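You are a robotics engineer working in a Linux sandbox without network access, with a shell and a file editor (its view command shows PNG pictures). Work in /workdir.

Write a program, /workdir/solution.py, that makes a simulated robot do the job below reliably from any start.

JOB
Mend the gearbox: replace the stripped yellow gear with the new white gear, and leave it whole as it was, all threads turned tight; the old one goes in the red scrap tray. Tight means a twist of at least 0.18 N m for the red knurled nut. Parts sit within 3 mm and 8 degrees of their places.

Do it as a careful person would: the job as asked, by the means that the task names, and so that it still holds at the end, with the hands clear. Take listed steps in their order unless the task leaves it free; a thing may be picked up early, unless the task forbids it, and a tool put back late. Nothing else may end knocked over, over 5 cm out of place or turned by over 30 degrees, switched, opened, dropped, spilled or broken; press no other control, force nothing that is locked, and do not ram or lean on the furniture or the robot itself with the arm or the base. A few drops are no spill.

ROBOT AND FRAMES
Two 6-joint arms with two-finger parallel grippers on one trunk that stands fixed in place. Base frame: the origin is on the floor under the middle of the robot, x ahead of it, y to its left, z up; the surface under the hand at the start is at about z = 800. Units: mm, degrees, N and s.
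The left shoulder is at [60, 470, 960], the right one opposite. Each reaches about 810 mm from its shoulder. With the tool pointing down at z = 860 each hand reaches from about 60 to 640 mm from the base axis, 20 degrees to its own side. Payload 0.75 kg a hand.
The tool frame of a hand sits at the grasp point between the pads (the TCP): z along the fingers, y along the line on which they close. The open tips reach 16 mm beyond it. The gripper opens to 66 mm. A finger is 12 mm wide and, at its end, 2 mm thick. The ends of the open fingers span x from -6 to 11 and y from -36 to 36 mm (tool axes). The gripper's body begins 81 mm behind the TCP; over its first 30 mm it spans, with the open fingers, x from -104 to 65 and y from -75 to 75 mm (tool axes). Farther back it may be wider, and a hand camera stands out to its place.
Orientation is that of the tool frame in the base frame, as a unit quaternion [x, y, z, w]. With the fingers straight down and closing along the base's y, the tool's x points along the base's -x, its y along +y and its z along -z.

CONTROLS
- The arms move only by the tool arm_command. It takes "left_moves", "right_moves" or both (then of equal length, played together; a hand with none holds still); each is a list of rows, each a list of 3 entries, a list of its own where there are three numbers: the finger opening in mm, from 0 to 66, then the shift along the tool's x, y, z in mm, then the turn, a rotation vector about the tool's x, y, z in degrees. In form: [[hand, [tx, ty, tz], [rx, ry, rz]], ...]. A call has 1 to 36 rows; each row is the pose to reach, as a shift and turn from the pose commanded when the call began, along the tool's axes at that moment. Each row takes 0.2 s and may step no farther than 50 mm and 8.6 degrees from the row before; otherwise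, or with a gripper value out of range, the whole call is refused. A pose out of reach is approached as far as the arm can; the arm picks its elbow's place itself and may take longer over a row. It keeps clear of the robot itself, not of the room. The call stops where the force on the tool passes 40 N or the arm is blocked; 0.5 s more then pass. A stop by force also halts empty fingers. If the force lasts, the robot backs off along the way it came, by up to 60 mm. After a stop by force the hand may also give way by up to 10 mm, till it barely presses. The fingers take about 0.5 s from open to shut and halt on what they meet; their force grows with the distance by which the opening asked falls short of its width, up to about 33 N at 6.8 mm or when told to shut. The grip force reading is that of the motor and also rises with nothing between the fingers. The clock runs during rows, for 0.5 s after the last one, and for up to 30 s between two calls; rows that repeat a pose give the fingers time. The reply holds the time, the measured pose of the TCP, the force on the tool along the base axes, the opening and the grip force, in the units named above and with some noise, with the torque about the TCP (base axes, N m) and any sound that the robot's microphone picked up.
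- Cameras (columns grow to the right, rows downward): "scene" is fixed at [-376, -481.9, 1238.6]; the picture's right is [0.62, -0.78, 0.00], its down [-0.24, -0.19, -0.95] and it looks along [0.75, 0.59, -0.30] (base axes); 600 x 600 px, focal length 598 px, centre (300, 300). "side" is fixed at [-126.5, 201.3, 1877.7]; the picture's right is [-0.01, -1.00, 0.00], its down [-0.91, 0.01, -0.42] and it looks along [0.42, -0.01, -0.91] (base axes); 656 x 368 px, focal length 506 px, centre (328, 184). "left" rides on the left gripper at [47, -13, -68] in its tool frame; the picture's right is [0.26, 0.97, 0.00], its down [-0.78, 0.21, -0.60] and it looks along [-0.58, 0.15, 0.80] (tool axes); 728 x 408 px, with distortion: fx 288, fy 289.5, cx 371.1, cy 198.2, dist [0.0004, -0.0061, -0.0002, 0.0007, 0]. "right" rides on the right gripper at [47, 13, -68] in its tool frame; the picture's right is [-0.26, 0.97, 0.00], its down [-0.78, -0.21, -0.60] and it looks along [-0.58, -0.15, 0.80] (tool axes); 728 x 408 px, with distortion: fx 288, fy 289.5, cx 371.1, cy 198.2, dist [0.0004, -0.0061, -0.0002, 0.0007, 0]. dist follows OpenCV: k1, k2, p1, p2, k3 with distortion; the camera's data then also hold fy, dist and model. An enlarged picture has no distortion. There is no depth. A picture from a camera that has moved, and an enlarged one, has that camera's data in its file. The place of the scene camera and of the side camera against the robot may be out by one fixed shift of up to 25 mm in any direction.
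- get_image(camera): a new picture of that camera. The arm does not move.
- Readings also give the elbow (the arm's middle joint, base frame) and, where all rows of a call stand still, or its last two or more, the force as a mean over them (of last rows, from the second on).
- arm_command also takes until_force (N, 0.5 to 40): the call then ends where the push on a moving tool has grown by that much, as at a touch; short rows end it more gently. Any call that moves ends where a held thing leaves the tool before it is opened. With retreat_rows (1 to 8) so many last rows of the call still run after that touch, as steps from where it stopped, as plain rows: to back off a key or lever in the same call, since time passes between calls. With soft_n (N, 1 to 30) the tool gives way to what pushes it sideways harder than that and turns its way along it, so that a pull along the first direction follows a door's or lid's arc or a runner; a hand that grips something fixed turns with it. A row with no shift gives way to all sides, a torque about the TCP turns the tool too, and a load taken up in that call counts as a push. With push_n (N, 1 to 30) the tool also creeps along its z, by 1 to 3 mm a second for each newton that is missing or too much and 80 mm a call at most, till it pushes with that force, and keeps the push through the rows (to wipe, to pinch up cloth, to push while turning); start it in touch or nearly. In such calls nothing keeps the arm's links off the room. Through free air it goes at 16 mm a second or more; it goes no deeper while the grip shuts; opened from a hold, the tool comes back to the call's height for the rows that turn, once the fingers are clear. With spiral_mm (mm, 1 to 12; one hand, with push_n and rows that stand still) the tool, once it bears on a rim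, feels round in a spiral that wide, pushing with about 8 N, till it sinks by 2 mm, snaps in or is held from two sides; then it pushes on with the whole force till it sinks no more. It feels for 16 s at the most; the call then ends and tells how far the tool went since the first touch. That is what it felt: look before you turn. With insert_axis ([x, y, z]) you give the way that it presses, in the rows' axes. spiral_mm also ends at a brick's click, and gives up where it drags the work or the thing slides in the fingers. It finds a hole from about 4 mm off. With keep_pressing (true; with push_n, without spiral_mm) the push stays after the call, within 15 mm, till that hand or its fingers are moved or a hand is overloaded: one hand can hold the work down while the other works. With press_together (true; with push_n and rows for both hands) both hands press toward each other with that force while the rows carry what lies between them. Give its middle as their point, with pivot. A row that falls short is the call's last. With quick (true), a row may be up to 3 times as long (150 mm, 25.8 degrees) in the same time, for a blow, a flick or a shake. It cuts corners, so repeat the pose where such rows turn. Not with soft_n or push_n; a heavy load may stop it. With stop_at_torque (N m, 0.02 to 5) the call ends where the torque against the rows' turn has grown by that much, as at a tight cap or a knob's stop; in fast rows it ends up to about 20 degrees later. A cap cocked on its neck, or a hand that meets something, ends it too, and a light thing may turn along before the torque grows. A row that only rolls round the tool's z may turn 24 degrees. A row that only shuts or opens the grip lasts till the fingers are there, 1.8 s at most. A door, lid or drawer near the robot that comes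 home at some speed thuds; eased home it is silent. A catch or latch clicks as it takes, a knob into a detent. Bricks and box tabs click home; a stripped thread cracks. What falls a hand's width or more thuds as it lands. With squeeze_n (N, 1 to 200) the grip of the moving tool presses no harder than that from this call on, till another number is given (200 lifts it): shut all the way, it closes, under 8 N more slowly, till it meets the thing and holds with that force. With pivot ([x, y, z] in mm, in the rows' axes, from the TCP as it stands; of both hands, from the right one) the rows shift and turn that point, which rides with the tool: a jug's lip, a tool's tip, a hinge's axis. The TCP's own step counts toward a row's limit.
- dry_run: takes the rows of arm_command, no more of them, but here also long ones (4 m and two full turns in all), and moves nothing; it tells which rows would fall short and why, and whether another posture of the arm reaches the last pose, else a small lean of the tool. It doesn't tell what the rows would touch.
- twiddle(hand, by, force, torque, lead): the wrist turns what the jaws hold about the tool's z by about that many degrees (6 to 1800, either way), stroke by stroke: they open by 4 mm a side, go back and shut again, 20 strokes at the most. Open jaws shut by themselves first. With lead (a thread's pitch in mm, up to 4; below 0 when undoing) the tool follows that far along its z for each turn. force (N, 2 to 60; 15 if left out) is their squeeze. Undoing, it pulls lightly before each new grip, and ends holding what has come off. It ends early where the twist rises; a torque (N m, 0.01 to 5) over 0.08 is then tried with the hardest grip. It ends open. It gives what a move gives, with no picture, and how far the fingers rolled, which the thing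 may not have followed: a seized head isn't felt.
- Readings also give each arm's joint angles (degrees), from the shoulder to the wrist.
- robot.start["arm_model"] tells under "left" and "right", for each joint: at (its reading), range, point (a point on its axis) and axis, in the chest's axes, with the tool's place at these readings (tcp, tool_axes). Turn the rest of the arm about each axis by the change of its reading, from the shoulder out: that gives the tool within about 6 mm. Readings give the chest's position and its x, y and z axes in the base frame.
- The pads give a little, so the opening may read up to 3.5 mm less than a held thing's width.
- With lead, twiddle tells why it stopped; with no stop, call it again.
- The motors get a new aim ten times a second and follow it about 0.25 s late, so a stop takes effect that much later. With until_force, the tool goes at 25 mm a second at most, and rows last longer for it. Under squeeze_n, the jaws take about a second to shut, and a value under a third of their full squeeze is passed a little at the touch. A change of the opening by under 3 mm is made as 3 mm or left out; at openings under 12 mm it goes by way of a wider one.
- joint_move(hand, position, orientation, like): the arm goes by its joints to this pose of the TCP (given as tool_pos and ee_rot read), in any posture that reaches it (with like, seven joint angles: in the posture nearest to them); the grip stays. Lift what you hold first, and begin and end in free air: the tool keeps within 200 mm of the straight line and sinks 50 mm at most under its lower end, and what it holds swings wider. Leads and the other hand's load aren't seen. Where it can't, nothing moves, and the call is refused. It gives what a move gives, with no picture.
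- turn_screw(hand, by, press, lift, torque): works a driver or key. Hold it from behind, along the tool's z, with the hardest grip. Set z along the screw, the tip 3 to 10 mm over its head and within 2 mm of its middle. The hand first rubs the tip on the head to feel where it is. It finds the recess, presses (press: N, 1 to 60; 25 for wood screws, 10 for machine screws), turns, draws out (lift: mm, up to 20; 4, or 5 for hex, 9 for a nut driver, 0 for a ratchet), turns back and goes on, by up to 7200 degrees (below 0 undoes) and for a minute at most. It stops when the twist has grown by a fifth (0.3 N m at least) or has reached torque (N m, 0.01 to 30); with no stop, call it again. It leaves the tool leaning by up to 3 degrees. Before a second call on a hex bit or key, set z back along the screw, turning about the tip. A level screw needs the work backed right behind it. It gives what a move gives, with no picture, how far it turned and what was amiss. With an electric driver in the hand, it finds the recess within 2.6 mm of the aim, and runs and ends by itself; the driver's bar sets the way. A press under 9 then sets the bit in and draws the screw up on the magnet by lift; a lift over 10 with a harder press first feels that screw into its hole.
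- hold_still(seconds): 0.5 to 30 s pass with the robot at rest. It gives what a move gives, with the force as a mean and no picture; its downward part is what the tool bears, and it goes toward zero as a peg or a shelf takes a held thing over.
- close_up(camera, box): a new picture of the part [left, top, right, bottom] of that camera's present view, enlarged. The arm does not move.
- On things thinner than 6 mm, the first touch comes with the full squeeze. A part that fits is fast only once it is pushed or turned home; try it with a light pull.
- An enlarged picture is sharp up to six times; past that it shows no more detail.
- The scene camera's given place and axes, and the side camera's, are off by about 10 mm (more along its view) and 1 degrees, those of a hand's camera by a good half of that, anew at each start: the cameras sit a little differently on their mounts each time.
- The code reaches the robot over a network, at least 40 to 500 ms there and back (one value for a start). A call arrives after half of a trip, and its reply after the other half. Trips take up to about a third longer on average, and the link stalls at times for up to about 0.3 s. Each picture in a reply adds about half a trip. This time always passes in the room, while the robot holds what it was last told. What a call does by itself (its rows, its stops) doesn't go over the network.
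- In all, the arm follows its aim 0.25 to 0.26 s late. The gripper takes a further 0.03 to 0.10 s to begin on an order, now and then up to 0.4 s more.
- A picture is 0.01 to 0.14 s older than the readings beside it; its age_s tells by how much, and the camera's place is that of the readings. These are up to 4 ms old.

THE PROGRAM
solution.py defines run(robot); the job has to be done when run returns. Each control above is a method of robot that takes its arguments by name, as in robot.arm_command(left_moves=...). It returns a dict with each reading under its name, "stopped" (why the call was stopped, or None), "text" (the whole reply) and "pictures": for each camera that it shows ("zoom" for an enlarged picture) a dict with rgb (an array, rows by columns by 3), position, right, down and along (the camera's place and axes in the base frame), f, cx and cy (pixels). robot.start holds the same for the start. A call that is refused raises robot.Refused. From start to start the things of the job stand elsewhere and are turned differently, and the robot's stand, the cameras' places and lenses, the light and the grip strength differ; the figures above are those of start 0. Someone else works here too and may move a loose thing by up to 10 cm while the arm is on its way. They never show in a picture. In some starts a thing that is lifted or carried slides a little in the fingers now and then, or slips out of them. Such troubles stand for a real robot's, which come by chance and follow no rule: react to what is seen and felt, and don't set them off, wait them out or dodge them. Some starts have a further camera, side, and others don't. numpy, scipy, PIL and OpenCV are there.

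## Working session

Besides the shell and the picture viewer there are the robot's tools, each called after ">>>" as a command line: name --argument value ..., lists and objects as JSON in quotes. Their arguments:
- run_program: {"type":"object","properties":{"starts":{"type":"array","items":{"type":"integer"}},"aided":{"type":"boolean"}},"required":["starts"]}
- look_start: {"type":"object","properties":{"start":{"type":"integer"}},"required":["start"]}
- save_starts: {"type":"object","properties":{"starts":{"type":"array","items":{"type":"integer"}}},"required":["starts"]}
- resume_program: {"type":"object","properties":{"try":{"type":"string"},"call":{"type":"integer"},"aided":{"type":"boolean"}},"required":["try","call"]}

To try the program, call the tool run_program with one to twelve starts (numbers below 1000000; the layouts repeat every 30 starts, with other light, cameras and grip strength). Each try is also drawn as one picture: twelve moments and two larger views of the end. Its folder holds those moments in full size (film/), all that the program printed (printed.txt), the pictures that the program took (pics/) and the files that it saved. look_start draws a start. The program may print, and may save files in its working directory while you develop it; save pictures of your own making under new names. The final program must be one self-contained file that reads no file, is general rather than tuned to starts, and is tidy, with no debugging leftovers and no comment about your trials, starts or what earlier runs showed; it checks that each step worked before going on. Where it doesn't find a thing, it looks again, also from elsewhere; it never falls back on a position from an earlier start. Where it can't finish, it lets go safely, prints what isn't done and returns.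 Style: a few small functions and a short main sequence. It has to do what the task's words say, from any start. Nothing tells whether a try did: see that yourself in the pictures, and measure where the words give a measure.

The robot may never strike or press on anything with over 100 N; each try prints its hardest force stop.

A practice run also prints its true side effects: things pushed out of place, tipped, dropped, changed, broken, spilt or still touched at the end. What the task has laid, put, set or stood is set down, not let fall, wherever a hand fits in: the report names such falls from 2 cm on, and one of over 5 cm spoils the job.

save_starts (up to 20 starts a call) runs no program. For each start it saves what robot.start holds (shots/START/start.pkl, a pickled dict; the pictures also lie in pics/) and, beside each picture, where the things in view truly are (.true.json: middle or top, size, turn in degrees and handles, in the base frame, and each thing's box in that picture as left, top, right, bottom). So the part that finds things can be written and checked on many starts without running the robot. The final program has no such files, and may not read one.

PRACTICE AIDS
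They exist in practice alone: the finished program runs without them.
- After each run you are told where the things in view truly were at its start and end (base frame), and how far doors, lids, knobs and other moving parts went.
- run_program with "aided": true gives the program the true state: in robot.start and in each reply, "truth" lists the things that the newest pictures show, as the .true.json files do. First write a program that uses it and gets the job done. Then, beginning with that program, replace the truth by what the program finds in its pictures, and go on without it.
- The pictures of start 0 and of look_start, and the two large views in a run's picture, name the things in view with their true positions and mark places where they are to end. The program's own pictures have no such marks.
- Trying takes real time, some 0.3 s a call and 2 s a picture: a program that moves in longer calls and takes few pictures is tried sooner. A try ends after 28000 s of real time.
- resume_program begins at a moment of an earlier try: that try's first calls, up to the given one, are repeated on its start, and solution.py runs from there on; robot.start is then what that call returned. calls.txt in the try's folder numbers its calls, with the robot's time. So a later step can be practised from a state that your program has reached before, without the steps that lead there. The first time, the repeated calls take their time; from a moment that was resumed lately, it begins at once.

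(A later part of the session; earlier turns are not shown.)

View /workdir/view/scenes.png

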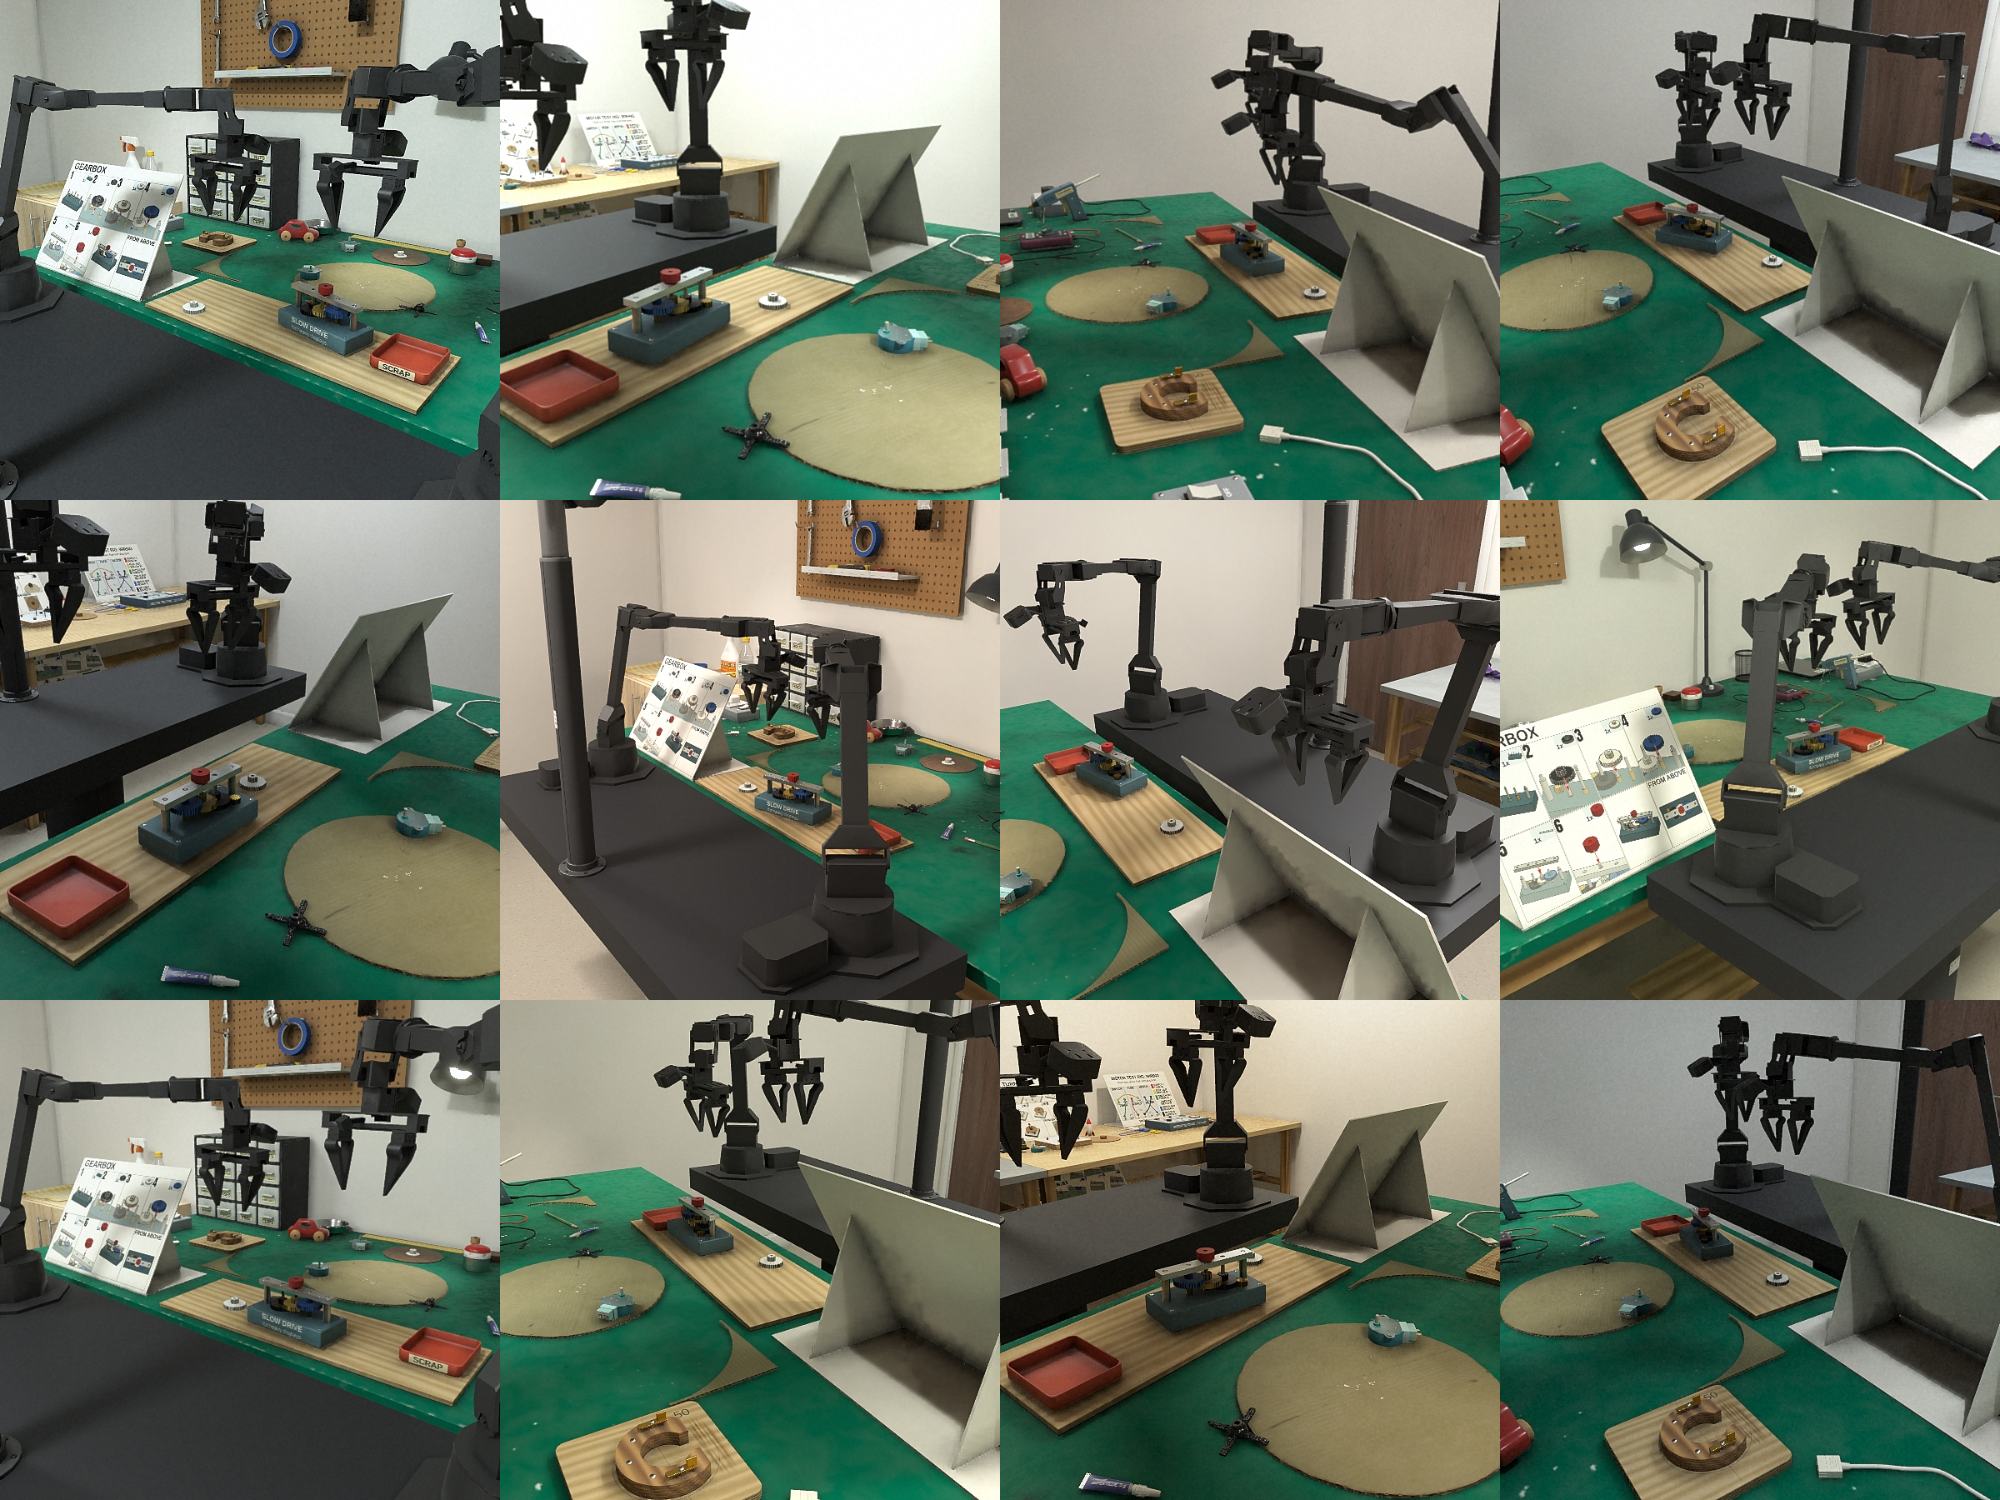

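```bash
cd /workdir; cat > solution.py <<'EOF'
import numpy as np
def run(robot):
    print([m for m in dir(robot) if not m.startswith('_')])
    for cam,box in [('scene',[40,185,230,375]),('scene',[330,320,455,445]),('side',[20,100,270,240]),('side',[385,135,495,205]),('left',[0,0,260,146]),('left',[385,15,510,85]),('right',[380,60,600,184])]:
        r=robot.close_up(camera=cam,box=box)
        p=r['pictures']['zoom']
        print(cam,box,{k:(v.shape if k=='rgb' else v) for k,v in p.items()}, list(r.keys()))
    print(r['text'])
    print(robot.start['truth'])
EOF
```

```text
(no output)
```

>>> run_program --starts '[0]' --aided true

```text
start 0: the program ran to its end; ended at 1 s after 7 calls; force stops 0; side effects: none; picture: runs/003_start0/film.png
truly, at the start (base frame, mm): gearbox housing middle [392.0, -71.0, 854.0], turned -102.0 degrees; black gear middle [398.0, -41.0, 853.0], turned -102.0 degrees; white gear middle [316.0, 196.0, 818.0], turned 83.0 degrees; blue gear middle [386.0, -100.0, 871.0], turned -102.0 degrees; bridge bar middle [392.0, -71.0, 886.0], turned -102.0 degrees; red knurled nut middle [392.0, -71.0, 898.0], turned -102.0 degrees; stripped yellow gear middle [392.0, -71.0, 862.0], turned -102.0 degrees; scrap top [390.0, -239.0, 813.0], turned -90.0 degrees; plywood work board middle [372.0, 1.0, 804.0], turned -90.0 degrees; red scrap tray middle [390.0, -239.0, 820.0], turned -90.0 degrees; blue motor shaft middle [640.0, 114.0, 835.0], turned to 0.0 degrees (shut 0.0, open 360.0); blue turntable motor middle [657.0, 127.0, 817.0], turned 38.0 degrees; big cardboard offcut middle [595.0, 319.0, 802.0], turned -88.0 degrees; super glue tube middle [599.0, -298.0, 805.0], turned 118.0 degrees; black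 cross connector middle [628.0, -162.0, 810.0], turned -74.0 degrees; super glue tube cap middle [626.0, -284.0, 806.0], turned 118.0 degrees
truly, at the end (base frame, mm): gearbox housing middle [392.0, -71.0, 854.0], turned -102.0 degrees; black gear middle [398.0, -41.0, 853.0], turned -102.0 degrees; white gear middle [316.0, 196.0, 818.0], turned 83.0 degrees; blue gear middle [386.0, -100.0, 871.0], turned -102.0 degrees; bridge bar middle [392.0, -71.0, 886.0], turned -102.0 degrees; red knurled nut middle [392.0, -71.0, 898.0], turned -102.0 degrees; stripped yellow gear middle [392.0, -71.0, 862.0], turned -102.0 degrees; scrap top [390.0, -239.0, 813.0], turned -90.0 degrees; plywood work board middle [372.0, 1.0, 804.0], turned -90.0 degrees; red scrap tray middle [390.0, -239.0, 820.0], turned -90.0 degrees; blue motor shaft middle [640.0, 114.0, 835.0], turned to 0.0 degrees (shut 0.0, open 360.0); blue turntable motor middle [657.0, 127.0, 817.0], turned 38.0 degrees; big cardboard offcut middle [595.0, 319.0, 802.0], turned -88.0 degrees; super glue tube middle [599.0, -298.0, 805.0], turned 118.0 degrees; black cross connector middle [628.0, -162.0, 810.0], turned -74.0 degrees; super glue tube cap middle [626.0, -284.0, 806.0], turned 118.0 degrees
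truly, parts that move: blue motor shaft turns from 0 (shut) to 360 (open) degrees: 0 at the start, 0 to 0 on the way, 0 at the end
': 455.1, 'age_s': 0.04, 'rgb': (409, 728, 3)} ['stopped', 'text', '3.30 times; it has an f, cx and cy of its own', 'truth', 'pictures']
3.30 times; it has an f, cx and cy of its own
[{'name': 'gearbox housing', 'centre': [392.0, -71.0, 854.0], 'size': [170.0, 80.0, 90.0], 'yaw': -102.0, 'tilt': 0, 'foot_top_z': [809.0, 899.0]}, {'name': 'black gear', 'centre': [398.0, -41.0, 853.0], 'size': [45.0, 45.0, 18.0], 'yaw': -102.0, 'tilt': 0, 'foot_top_z': [844.0, 862.0]}, {'name': 'white gear', 'centre': [316.0, 196.0, 818.0], 'size': [45.0, 45.0, 18.0], 'yaw': 83.0, 'tilt': 0, 'foot_top_z': [809.0, 827.0]}, {'name': 'blue gear', 'centre': [386.0, -100.0, 871.0], 'size': [45.0, 45.0, 18.0], 'yaw': -102.0, 'tilt': 0, 'foot_top_z': [862.0, 880.0]}, {'name': 'bridge bar', 'centre': [392.0, -71.0, 886.0], 'size': [158.0, 22.0, 9.0], 'yaw': -102.0, 'tilt': 0, 'foot_top_z': [881.0, 890.0]}, {'name': 'red knurled nut', 'centre': [392.0, -71.0, 898.0], 'size': [27.0, 27.0, 16.0], 'yaw': -102.0, 'tilt': 0, 'foot_top_z': [890.0, 906.0]}, {'name': 'stripped yellow gear', 'centre': [392.0, -71.0, 862.0], 'size': [45.0, 45.0, 18.0], 'yaw': -102.0, 'tilt': 0, 'foot_top_z': [853.0, 871.0]}, {'name': 'scrap', 'top': [390.0, -239.0, 813.0], 'size': [94.0, 104.0], 'yaw': -90.0}, {'name': 'plywood work board', 'centre': [372.0, 1.0, 804.0], 'size': [600.0, 200.0, 9.0], 'yaw': -90.0, 'tilt': 0, 'foot_top_z': [800.0, 809.0]}, {'name': 'red scrap tray', 'centre': [390.0, -239.0, 820.0], 'size': [100.0, 110.0, 22.0], 'yaw': -90.0, 'tilt': 0, 'foot_top_z': [809.0, 831.0]}, {'name': 'blue motor shaft', 'centre': [640.0, 114.0, 835.0], 'moves': 'turns', 'axis': [0.01, 0.0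, 1.0], 'pivot': [640.0, 114.0, 825.0], 'now': 0.0, 'shut_open': [0.0, 360.0]}, {'name': 'blue turntable motor', 'centre': [657.0, 127.0, 817.0], 'size': [65.0, 66.0, 25.0], 'yaw': 38.0, 'tilt': 1, 'foot_top_z': [804.0, 829.0]}, {'name': 'big cardboard offcut', 'centre': [595.0, 319.0, 802.0], 'size': [160.0, 160.0, 4.0], 'yaw': -88.0, 'tilt': 0, 'foot_top_z': [800.0, 804.0]}, {'name': 'super glue tube', 'centre': [599.0, -298.0, 805.0], 'size': [17.0, 11.0, 76.0], 'yaw': 118.0, 'tilt': 89, 'foot_top_z': [798.0, 813.0]}, {'name': 'black cross connector', 'centre': [628.0, -162.0, 810.0], 'size': [77.0, 77.0, 14.0], 'yaw': -74.0, 'tilt': 175, 'foot_top_z': [798.0, 821.0]}, {'name': 'super glue tube cap', 'centre': [626.0, -284.0, 806.0], 'size': [10.0, 9.0, 24.0], 'yaw': 118.0, 'tilt': 89, 'foot_top_z': [801.0, 811.0]}]
```

```bash
cd /workdir; ls -R runs/003_start0; head -c 1500 runs/003_start0/printed.txt; cat runs/003_start0/calls.txt; python3 -c "
import cv2,glob,numpy as np
fs=sorted(glob.glob('runs/003_start0/pics/*zoom*.png')); print(fs)
ims=[cv2.imread(f) for f in fs]
print([i.shape for i in ims])
cv2.imwrite('view/a.png',np.hstack([cv2.resize(ims[0],(900,900),interpolation=cv2.INTER_CUBIC),cv2.resize(ims[1],(900,900),interpolation=cv2.INTER_CUBIC)]))
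cv2.imwrite('view/b.png',np.vstack([np.hstack([cv2.resize(i,(728,409)) for i in ims[3:5]]),np.hstack([cv2.resize(i,(728,409)) for i in ims[5:7]])]))
"
```

```text
runs/003_start0:
calls.txt
film
film.png
pics
printed.txt
solution.py

runs/003_start0/film:
00_0s.png
01_0s.png
02_0s.png
03_0s.png
04_0s.png
05_0s.png
06_1s.png
07_1s.png
08_1s.png
09_1s.png
10_1s.png
11_1s.png

runs/003_start0/pics:
000_left.json
000_left.png
000_right.json
000_right.png
000_scene.json
000_scene.png
000_side.json
000_side.png
001_zoom.json
001_zoom.png
002_zoom.json
002_zoom.png
003_zoom.json
003_zoom.png
004_zoom.json
004_zoom.png
005_zoom.json
005_zoom.png
006_zoom.json
006_zoom.png
007_zoom.json
007_zoom.png
['Refused', 'start']
scene [40, 185, 230, 375] {'position': array([-376. , -481.9, 1238.6]), 'right': array([ 0.6233, -0.782 ,  0.    ]), 'down': array([-0.2362, -0.1883, -0.9533]), 'along': array([ 0.7454,  0.5942, -0.302 ]), 'f': 1889.3, 'cx': 821.1, 'cy': 363.2, 'age_s': 0.119, 'rgb': (600, 600, 3)} ['stopped', 'text', '3.16 times; it has an f, cx and cy of its own', 'truth', 'pictures']
scene [330, 320, 455, 445] {'position': array([-376. , -481.9, 1238.6]), 'right': array([ 0.6233, -0.782 ,  0.    ]), 'down': array([-0.2362, -0.1883, -0.9533]), 'along': array([ 0.7454,  0.5942, -0.302 ]), 'f': 2871.7, 'cx': -144.0, 'cy': -96.0, 'age_s': 0.099, 'rgb': (600, 600, 3)} ['stopped', 'text', '4.80 times; it has an f, cx and cy of its own', 'truth', 'pictures']
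side [20, 100, 270, 240] {'position': array([-126.5,  201.3, 1877.7]), 'right': array([-0.015 , -0.9999,  0.    ]), 'down': array([-0.9063,  0.0136, -0.4225]), 'along': array([ 0.4224, -0.0063, -0.9064]), 'f': 1326.5, 'cx': 808.2, 'cy': 220.7, 'age_s': 0.087, 'rgb': (368, 656, 3)} ['stopped', 'text', '2.62 times; it has an f, cx and cy of its own', 'truth', 'pictures']
side [385, 135, 495, 205] {'position': array([-126.5,  201.3, 1877.7]), 'right': array([-0.015 , -0.9999,  0.    ]), 'down': array([-0.9063,  0.0136, -0.4225]), 'along': array([ 0.4224, -0.0063, -0.9064]), 'f': 2657.7, 'cx': -260.8, 'cy': 257.6, 'age_s': 0.066, 'rgb': (368, 656, 3)} ['stopped', 'text', '5.26 times; it has an f, cx and cy of its own', 'truth1 0.1 s close_up
2 0.3 s close_up
3 0.5 s close_up
4 0.6 s close_up
5 0.8 s close_up
6 1.0 s close_up
7 1.1 s close_up
['runs/003_start0/pics/001_zoom.png', 'runs/003_start0/pics/002_zoom.png', 'runs/003_start0/pics/003_zoom.png', 'runs/003_start0/pics/004_zoom.png', 'runs/003_start0/pics/005_zoom.png', 'runs/003_start0/pics/006_zoom.png', 'runs/003_start0/pics/007_zoom.png']
[(600, 600, 3), (600, 600, 3), (368, 656, 3), (368, 656, 3), (409, 728, 3), (409, 728, 3), (409, 728, 3)]
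```

View /workdir/view/a.png

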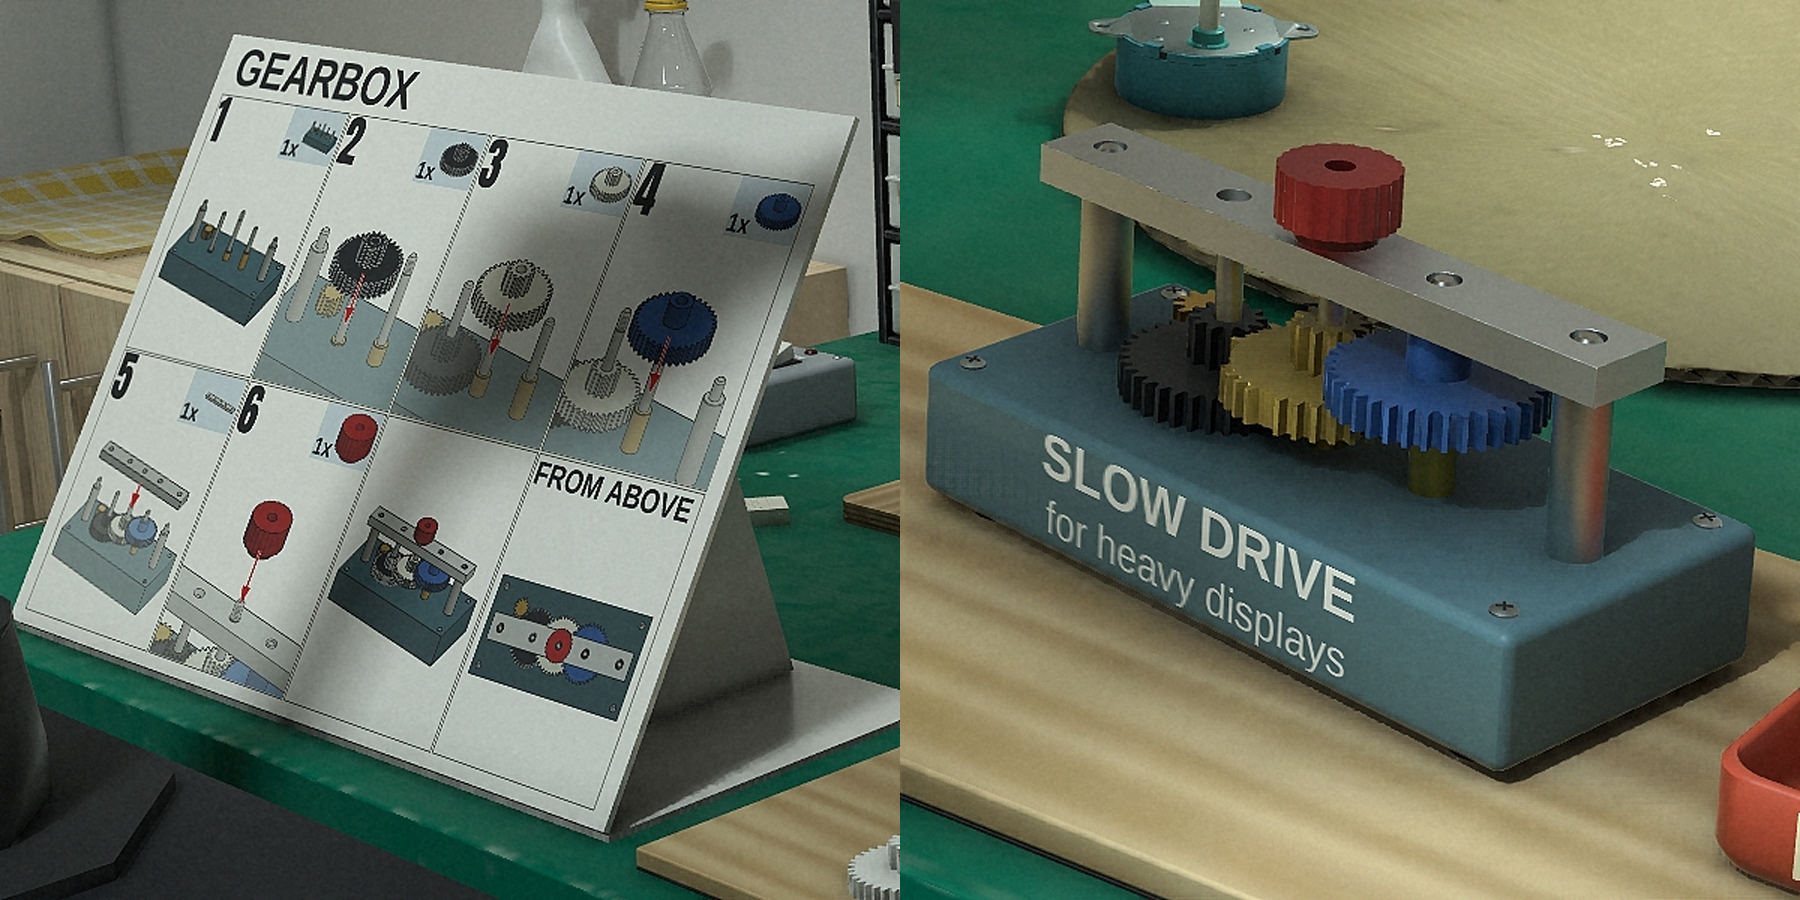

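View /workdir/view/b.png

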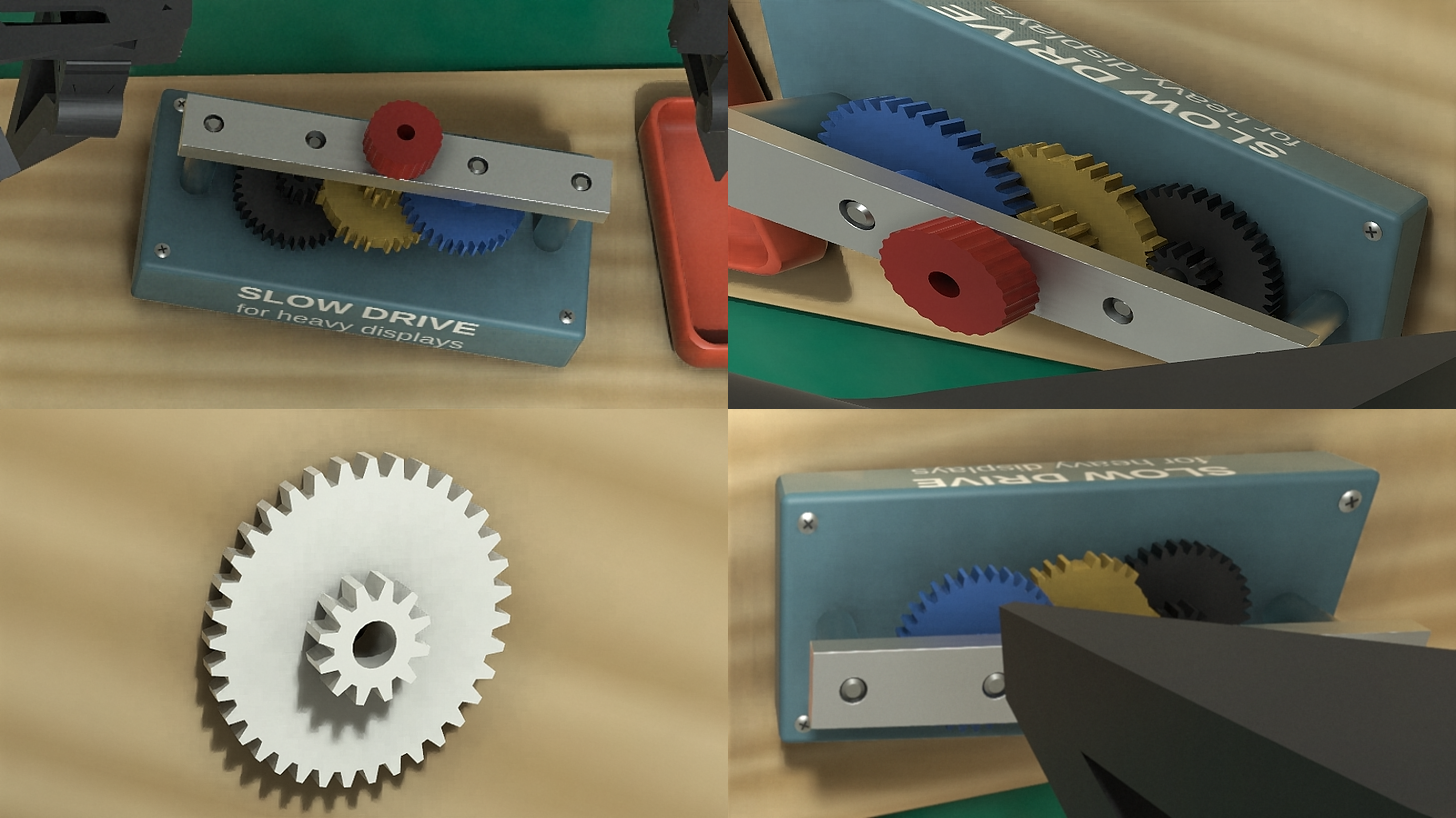

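```bash
cd /workdir; mkdir -p dev; cat > dev/truth.py <<'EOF'
import json,glob
def truth(s):
    T={}
    for f in glob.glob(f'/workdir/shots/{s}/pics/*.true.json'):
        for t in json.load(open(f))['things']: T[t['name']]=t
    return T
EOF
python3 -c "
import sys; sys.path.insert(0,'dev')
from truth import *
import numpy as np
for s in range(30):
    T=truth(s)
    o=''
    for n in ['gearbox housing','white gear','red scrap tray']:
        c=np.array(T[n]['centre'][:2]); o+=' %s L%4.0f R%4.0f |'%(n[:5],np.linalg.norm(c-[60,470]),np.linalg.norm(c-[60,-470]))
    print(s,o)
"
python3 -c "
import cv2,numpy as np
ims=[cv2.imread(f'shots/{s}/pics/000_side.png') for s in [1,4,6,13,15,22,24,27,29]]
ims=[cv2.resize(i,(656,368)) for i in ims]
cv2.imwrite('view/a.png',np.vstack([np.hstack(ims[i*3:i*3+3]) for i in range(3)]))
"
cat > solution.py <<'EOF'
import numpy as np, pickle
from scipy.spatial.transform import Rotation as Rot
LOG=[]
def down(yaw): return Rot.from_euler('z',yaw,degrees=True).as_matrix()@np.diag([-1.,1,-1])
class Arm:
    def __init__(s,robot,side):
        s.robot,s.side=robot,side; s.read(robot.start); s.open=66
        s.ap,s.aR=s.p.copy(),s.R.copy()
    def read(s,r):
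        s.p=np.array(r[s.side+'_tool_pos']); s.R=Rot.from_quat(r[s.side+'_ee_rot']).as_matrix(); s.r=r
    def aim(s,p,R,hold=1,step=25,**k):
        d=s.aR.T@(p-s.ap); w=Rot.from_matrix(s.aR.T@R).as_rotvec(degrees=True)
        n=int(max(1,np.ceil(np.linalg.norm(d)/step),np.ceil(np.linalg.norm(w)/6)))
        rows=[[s.open,list(d*(i+1)/n),list(w*(i+1)/n)] for i in range(n)]
        rows+=[rows[-1]]*hold
        r=s.robot.arm_command(**{s.side+'_moves':rows},**k); s.read(r); s.ap,s.aR=np.array(p,float),R
        LOG.append(dict(ap=s.ap,aR=s.aR,r={a:b for a,b in r.items() if a!='pictures'}))
        e=Rot.from_matrix(s.R@s.aR.T).as_rotvec(degrees=True)
        print('%6.1f'%r['t'],s.ap.round(1),(s.p-s.ap).round(1),e.round(1),r[s.side+'_joint angles'],r[s.side+'_wrist_force'],r['stopped'])
        return r
def run(robot):
    a=Arm(robot,'right')
    R=down(-12)
    p=np.array([392.,-71,960])
    r=a.aim(p,R)
    print(r['text'],list(r.get('pictures',{})))
    a.aim(p,R)
    for ax in range(3):
        for k in [1,2,3,4,5,6,7,8,7,6,5,4,3,2,1,0]:
            q=p.copy(); q[ax]+=k*1.5
            a.aim(q,R)
    for ax in range(3):
        for k in [1,2,3,4,3,2,1,0]:
            a.aim(p,Rot.from_rotvec(np.eye(3)[ax]*k,degrees=True).as_matrix()@R)
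    robot.get_image(camera='right')
    pickle.dump(LOG,open('log.pkl','wb'))
EOF
```

```text
0  gearb L 635 R 519 | white L 375 R 714 | red s L 782 R 403 |
1  gearb L 541 R 618 | white L 440 R 798 | red s L 702 R 475 |
2  gearb L 644 R 478 | white L 421 R 651 | red s L 861 R 327 |
3  gearb L 542 R 611 | white L 341 R 761 | red s L 733 R 445 |
4  gearb L 731 R 523 | white L 577 R 622 | red s L 915 R 408 |
5  gearb L 515 R 560 | white L 364 R 728 | red s L 724 R 410 |
6  gearb L 706 R 373 | white L 461 R 596 | red s L 867 R 307 |
7  gearb L 550 R 537 | white L 365 R 658 | red s L 713 R 398 |
8  gearb L 572 R 524 | white L 447 R 668 | red s L 817 R 397 |
9  gearb L 618 R 546 | white L 429 R 669 | red s L 754 R 437 |
10  gearb L 530 R 635 | white L 338 R 773 | red s L 738 R 448 |
11  gearb L 638 R 517 | white L 420 R 724 | red s L 810 R 407 |
12  gearb L 598 R 501 | white L 407 R 662 | red s L 789 R 344 |
13  gearb L 446 R 695 | white L 382 R 660 | red s L 627 R 493 |
14  gearb L 593 R 487 | white L 457 R 692 | red s L 760 R 371 |
15  gearb L 434 R 665 | white L 505 R 708 | red s L 645 R 478 |
16  gearb L 627 R 525 | white L 404 R 711 | red s L 789 R 415 |
17  gearb L 576 R 546 | white L 395 R 688 | red s L 783 R 358 |
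18  gearb L 525 R 589 | white L 348 R 750 | red s L 737 R 454 |
19  gearb L 537 R 583 | white L 470 R 736 | red s L 743 R 452 |
20  gearb L 572 R 578 | white L 481 R 711 | red s L 744 R 444 |
21  gearb L 687 R 437 | white L 513 R 573 | red s L 851 R 325 |
22  gearb L 626 R 475 | white L 378 R 693 | red s L 697 R 556 |
23  gearb L 496 R 602 | white L 275 R 764 | red s L 689 R 423 |
24  gearb L 653 R 501 | white L 447 R 758 | red s L 811 R 443 |
25  gearb L 563 R 560 | white L 399 R 771 | red s L 783 R 425 |
26  gearb L 515 R 603 | white L 391 R 733 | red s L 724 R 399 |
27  gearb L 584 R 538 | white L 648 R 603 | red s L 790 R 397 |
28  gearb L 524 R 545 | white L 373 R 651 | red s L 692 R 432 |
29  gearb L 566 R 506 | white L 585 R 603 | red s L 739 R 398 |
```

View /workdir/view/a.png

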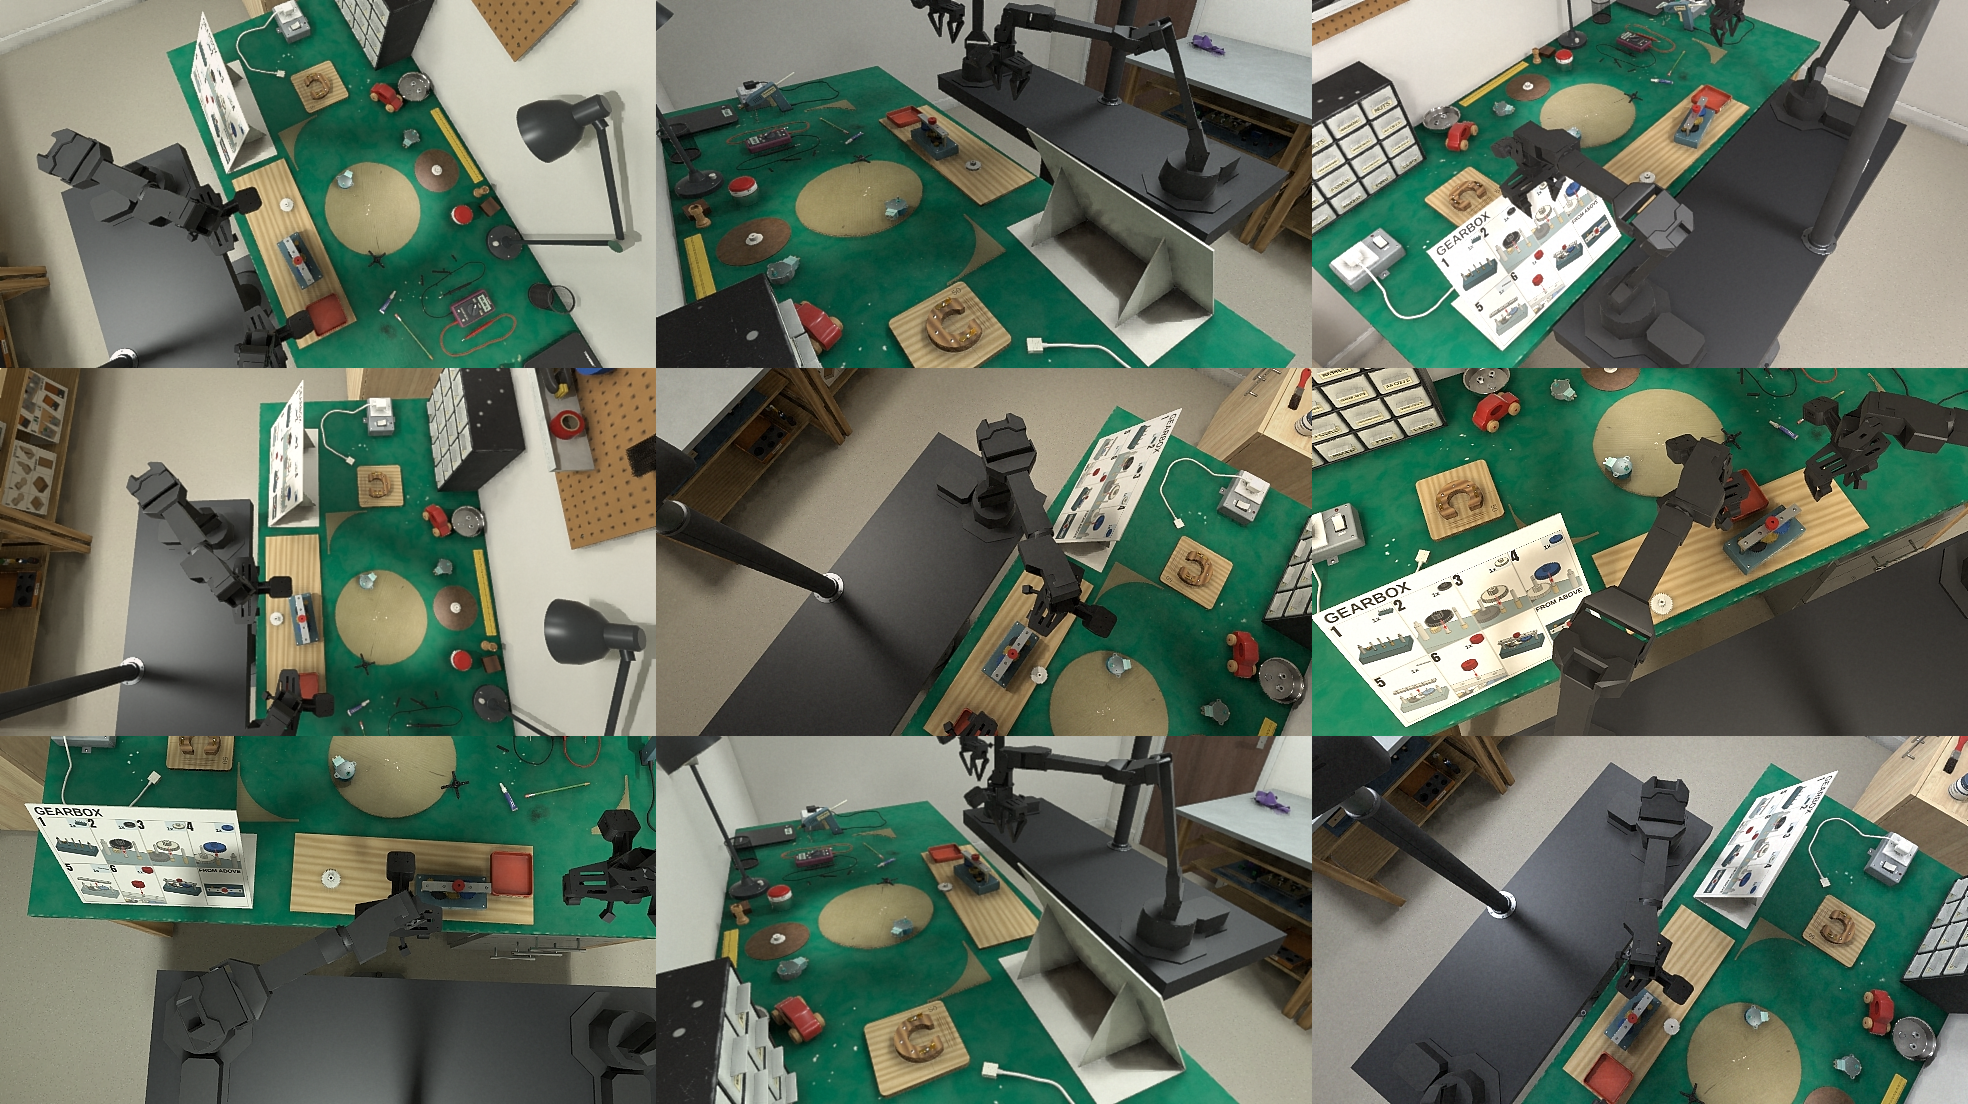

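>>> run_program --starts '[0]'

```text
start 0: the program ran to its end; ended at 77 s after 75 calls; force stops 0; side effects: none; picture: runs/004_start0/film.png
truly, at the start (base frame, mm): gearbox housing middle [392.0, -71.0, 854.0], turned -102.0 degrees; black gear middle [398.0, -41.0, 853.0], turned -102.0 degrees; white gear middle [316.0, 196.0, 818.0], turned 83.0 degrees; blue gear middle [386.0, -100.0, 871.0], turned -102.0 degrees; bridge bar middle [392.0, -71.0, 886.0], turned -102.0 degrees; red knurled nut middle [392.0, -71.0, 898.0], turned -102.0 degrees; stripped yellow gear middle [392.0, -71.0, 862.0], turned -102.0 degrees; scrap top [390.0, -239.0, 813.0], turned -90.0 degrees; plywood work board middle [372.0, 1.0, 804.0], turned -90.0 degrees; red scrap tray middle [390.0, -239.0, 820.0], turned -90.0 degrees; blue motor shaft middle [640.0, 114.0, 835.0], turned to 0.0 degrees (shut 0.0, open 360.0); blue turntable motor middle [657.0, 127.0, 817.0], turned 38.0 degrees; big cardboard offcut middle [595.0, 319.0, 802.0], turned -88.0 degrees; super glue tube middle [599.0, -298.0, 805.0], turned 118.0 degrees; black cross connector middle [628.0, -162.0, 810.0], turned -74.0 degrees; super glue tube cap middle [626.0, -284.0, 806.0], turned 118.0 degrees
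truly, at the end (base frame, mm): gearbox housing middle [392.0, -71.0, 854.0], turned -102.0 degrees; black gear middle [398.0, -41.0, 853.0], turned -102.0 degrees; white gear middle [316.0, 196.0, 818.0], turned 83.0 degrees; blue gear middle [386.0, -100.0, 871.0], turned -102.0 degrees; bridge bar middle [392.0, -71.0, 886.0], turned -102.0 degrees; red knurled nut middle [392.0, -71.0, 898.0], turned -102.0 degrees; stripped yellow gear middle [392.0, -71.0, 862.0], turned -102.0 degrees; scrap top [390.0, -239.0, 813.0], turned -90.0 degrees; plywood work board middle [372.0, 1.0, 804.0], turned -90.0 degrees; red scrap tray middle [390.0, -239.0, 820.0], turned -90.0 degrees; black cross connector middle [628.0, -162.0, 810.0], turned -74.0 degrees; blue motor shaft middle [640.0, 114.0, 835.0], turned to 0.0 degrees (shut 0.0, open 360.0); super glue tube middle [599.0, -298.0, 805.0], turned 118.0 degrees; super glue tube cap middle [626.0, -284.0, 806.0], turned 118.0 degrees; cardboard disc middle [699.0, 1.0, 804.0], turned -90.0 degrees; blue turntable motor middle [657.0, 127.0, 817.0], turned 38.0 degrees
truly, parts that move: blue motor shaft turns from 0 (shut) to 360 (open) degrees: 0 at the start, 0 to 0 on the way, 0 at the end
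  0.7  0.3] [49.6, 33.6, 0.0, 61.5, 2.7, 83.0, 61.0] [7.0, 9.4, 0.4] None
  57.6 [392. -71. 960.] [-0.9  0.1 -6.1] [-0.8  0.8  0.3] [49.5, 33.6, 0.0, 60.9, 2.0, 84.4, 61.0] [-2.7, -3.0, -2.7] None
  58.6 [392. -71. 960.] [ 0.5 -1.1 -0.2] [-0.2  0.5 -0.1] [49.5, 33.6, 0.0, 59.8, 1.5, 85.6, 61.4] [-5.8, -7.3, -3.5] None
  59.7 [392. -71. 960.] [ 0.8 -2.   0.4] [-0.2  0.4 -0.1] [49.7, 34.0, 0.0, 58.9, 0.9, 86.7, 61.6] [-7.5, -7.9, -3.4] None
  60.7 [392. -71. 960.] [ 1.3 -2.3  0.7] [ 0.   0.2 -0.1] [49.9, 34.4, 0.0, 58.1, 0.2, 87.6, 61.9] [-6.3, -9.1, -1.9] None
  61.7 [392. -71. 960.] [-0.3 -0.6  0.9] [-0.2  0.3 -0.1] [49.9, 35.2, 0.0, 56.8, 0.9, 88.9, 61.9] [-7.0, -9.3, -2.5] None
  62.7 [392. -71. 960.] [-2.3  1.   0.4] [-0.2  0.3  0.1] [49.9, 35.9, 0.0, 55.7, 1.6, 90.1, 61.8] [-8.2, -9.0, -2.5] None
  63.8 [392. -71. 960.] [-2.3  1.4  1.7] [-0.   0.   0.1] [49.7, 36.2, 0.0, 54.9, 2.3, 90.8, 61.6] [-7.7, -9.1, -2.2] None
  64.8 [392. -71. 960.] [-2.   1.8  1.7] [-0.   0.   0.1] [49.4, 37.0, 0.0, 53.5, 3.0, 92.1, 61.4] [-8.7, -8.5, -2.7] None
  65.8 [392. -71. 960.] [-0.1  2.4 -0.8] [0.1 0.4 0.1] [49.4, 37.0, 0.0, 53.9, 2.7, 91.2, 61.4] [4.4, 5.3, 1.5] None
  66.9 [392. -71. 960.] [ 2.5  0.1 -4.8] [-0.5  0.7 -0.1] [49.4, 37.0, 0.0, 54.7, 1.7, 90.5, 61.4] [4.2, 4.5, 0.9] None
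  67.9 [392. -71. 960.] [ 2.6  0.5 -8.7] [-0.8  0.9 -0.2] [49.7, 36.9, 0.0, 55.6, 1.0, 89.4, 61.8] [8.4, 9.3, 1.2] None
  68.9 [392. -71. 960.] [ 2.7  0.3 -8.8] [-0.6  1.1 -0.2] [49.9, 36.3, 0.0, 56.8, 0.5, 88.2, 62.0] [7.7, 9.5, 1.6] None
  69.9 [392. -71. 960.] [ 2.7  0.3 -8.2] [-0.9  0.5 -0.7] [50.0, 36.1, 0.0, 56.9, 0.0, 88.0, 61.7] [8.3, 8.7, 0.4] None
  71.0 [392. -71. 960.] [ 2.1  0.2 -8. ] [-0.9  0.7 -0.4] [50.1, 36.1, 0.0, 57.0, 0.0, 88.1, 60.4] [3.7, 5.4, -0.9] None
  72.0 [392. -71. 960.] [ 2.1  0.3 -7.9] [-0.8  0.6 -0.4] [50.1, 36.0, 0.0, 57.0, 0.0, 88.1, 59.5] [3.6, 2.8, -0.9] None
  73.0 [392. -71. 960.] [ 1.8  0.  -7.7] [-0.9  0.8 -0.3] [50.1, 36.0, 0.0, 57.0, 0.0, 88.2, 58.3] [3.6, 4.8, 0.0] None
  74.0 [392. -71. 960.] [ 1.9  0.1 -8.7] [-0.8  0.6  0.1] [50.1, 36.0, 0.0, 57.2, 0.0, 87.9, 59.1] [4.1, 4.6, -0.7] None
  75.0 [392. -71. 960.] [ 1.1 -0.6 -8.4] [-1.1  0.8  0.1] [50.1, 36.0, 0.0, 57.2, 0.0, 88.2, 59.9] [0.2, -0.9, -2.2] None
  76.1 [392. -71. 960.] [ 1.4 -0.2 -8.2] [-0.9  0.7  0.2] [50.1, 36.0, 0.0, 57.2, 0.0, 88.1, 60.9] [5.1, 4.1, 0.3] None
  77.1 [392. -71. 960.] [ 2.1  0.3 -8.4] [-0.7  0.5  0.3] [50.1, 35.9, 0.0, 57.2, 0.0, 87.8, 61.8] [8.7, 9.3, 2.1] None
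```

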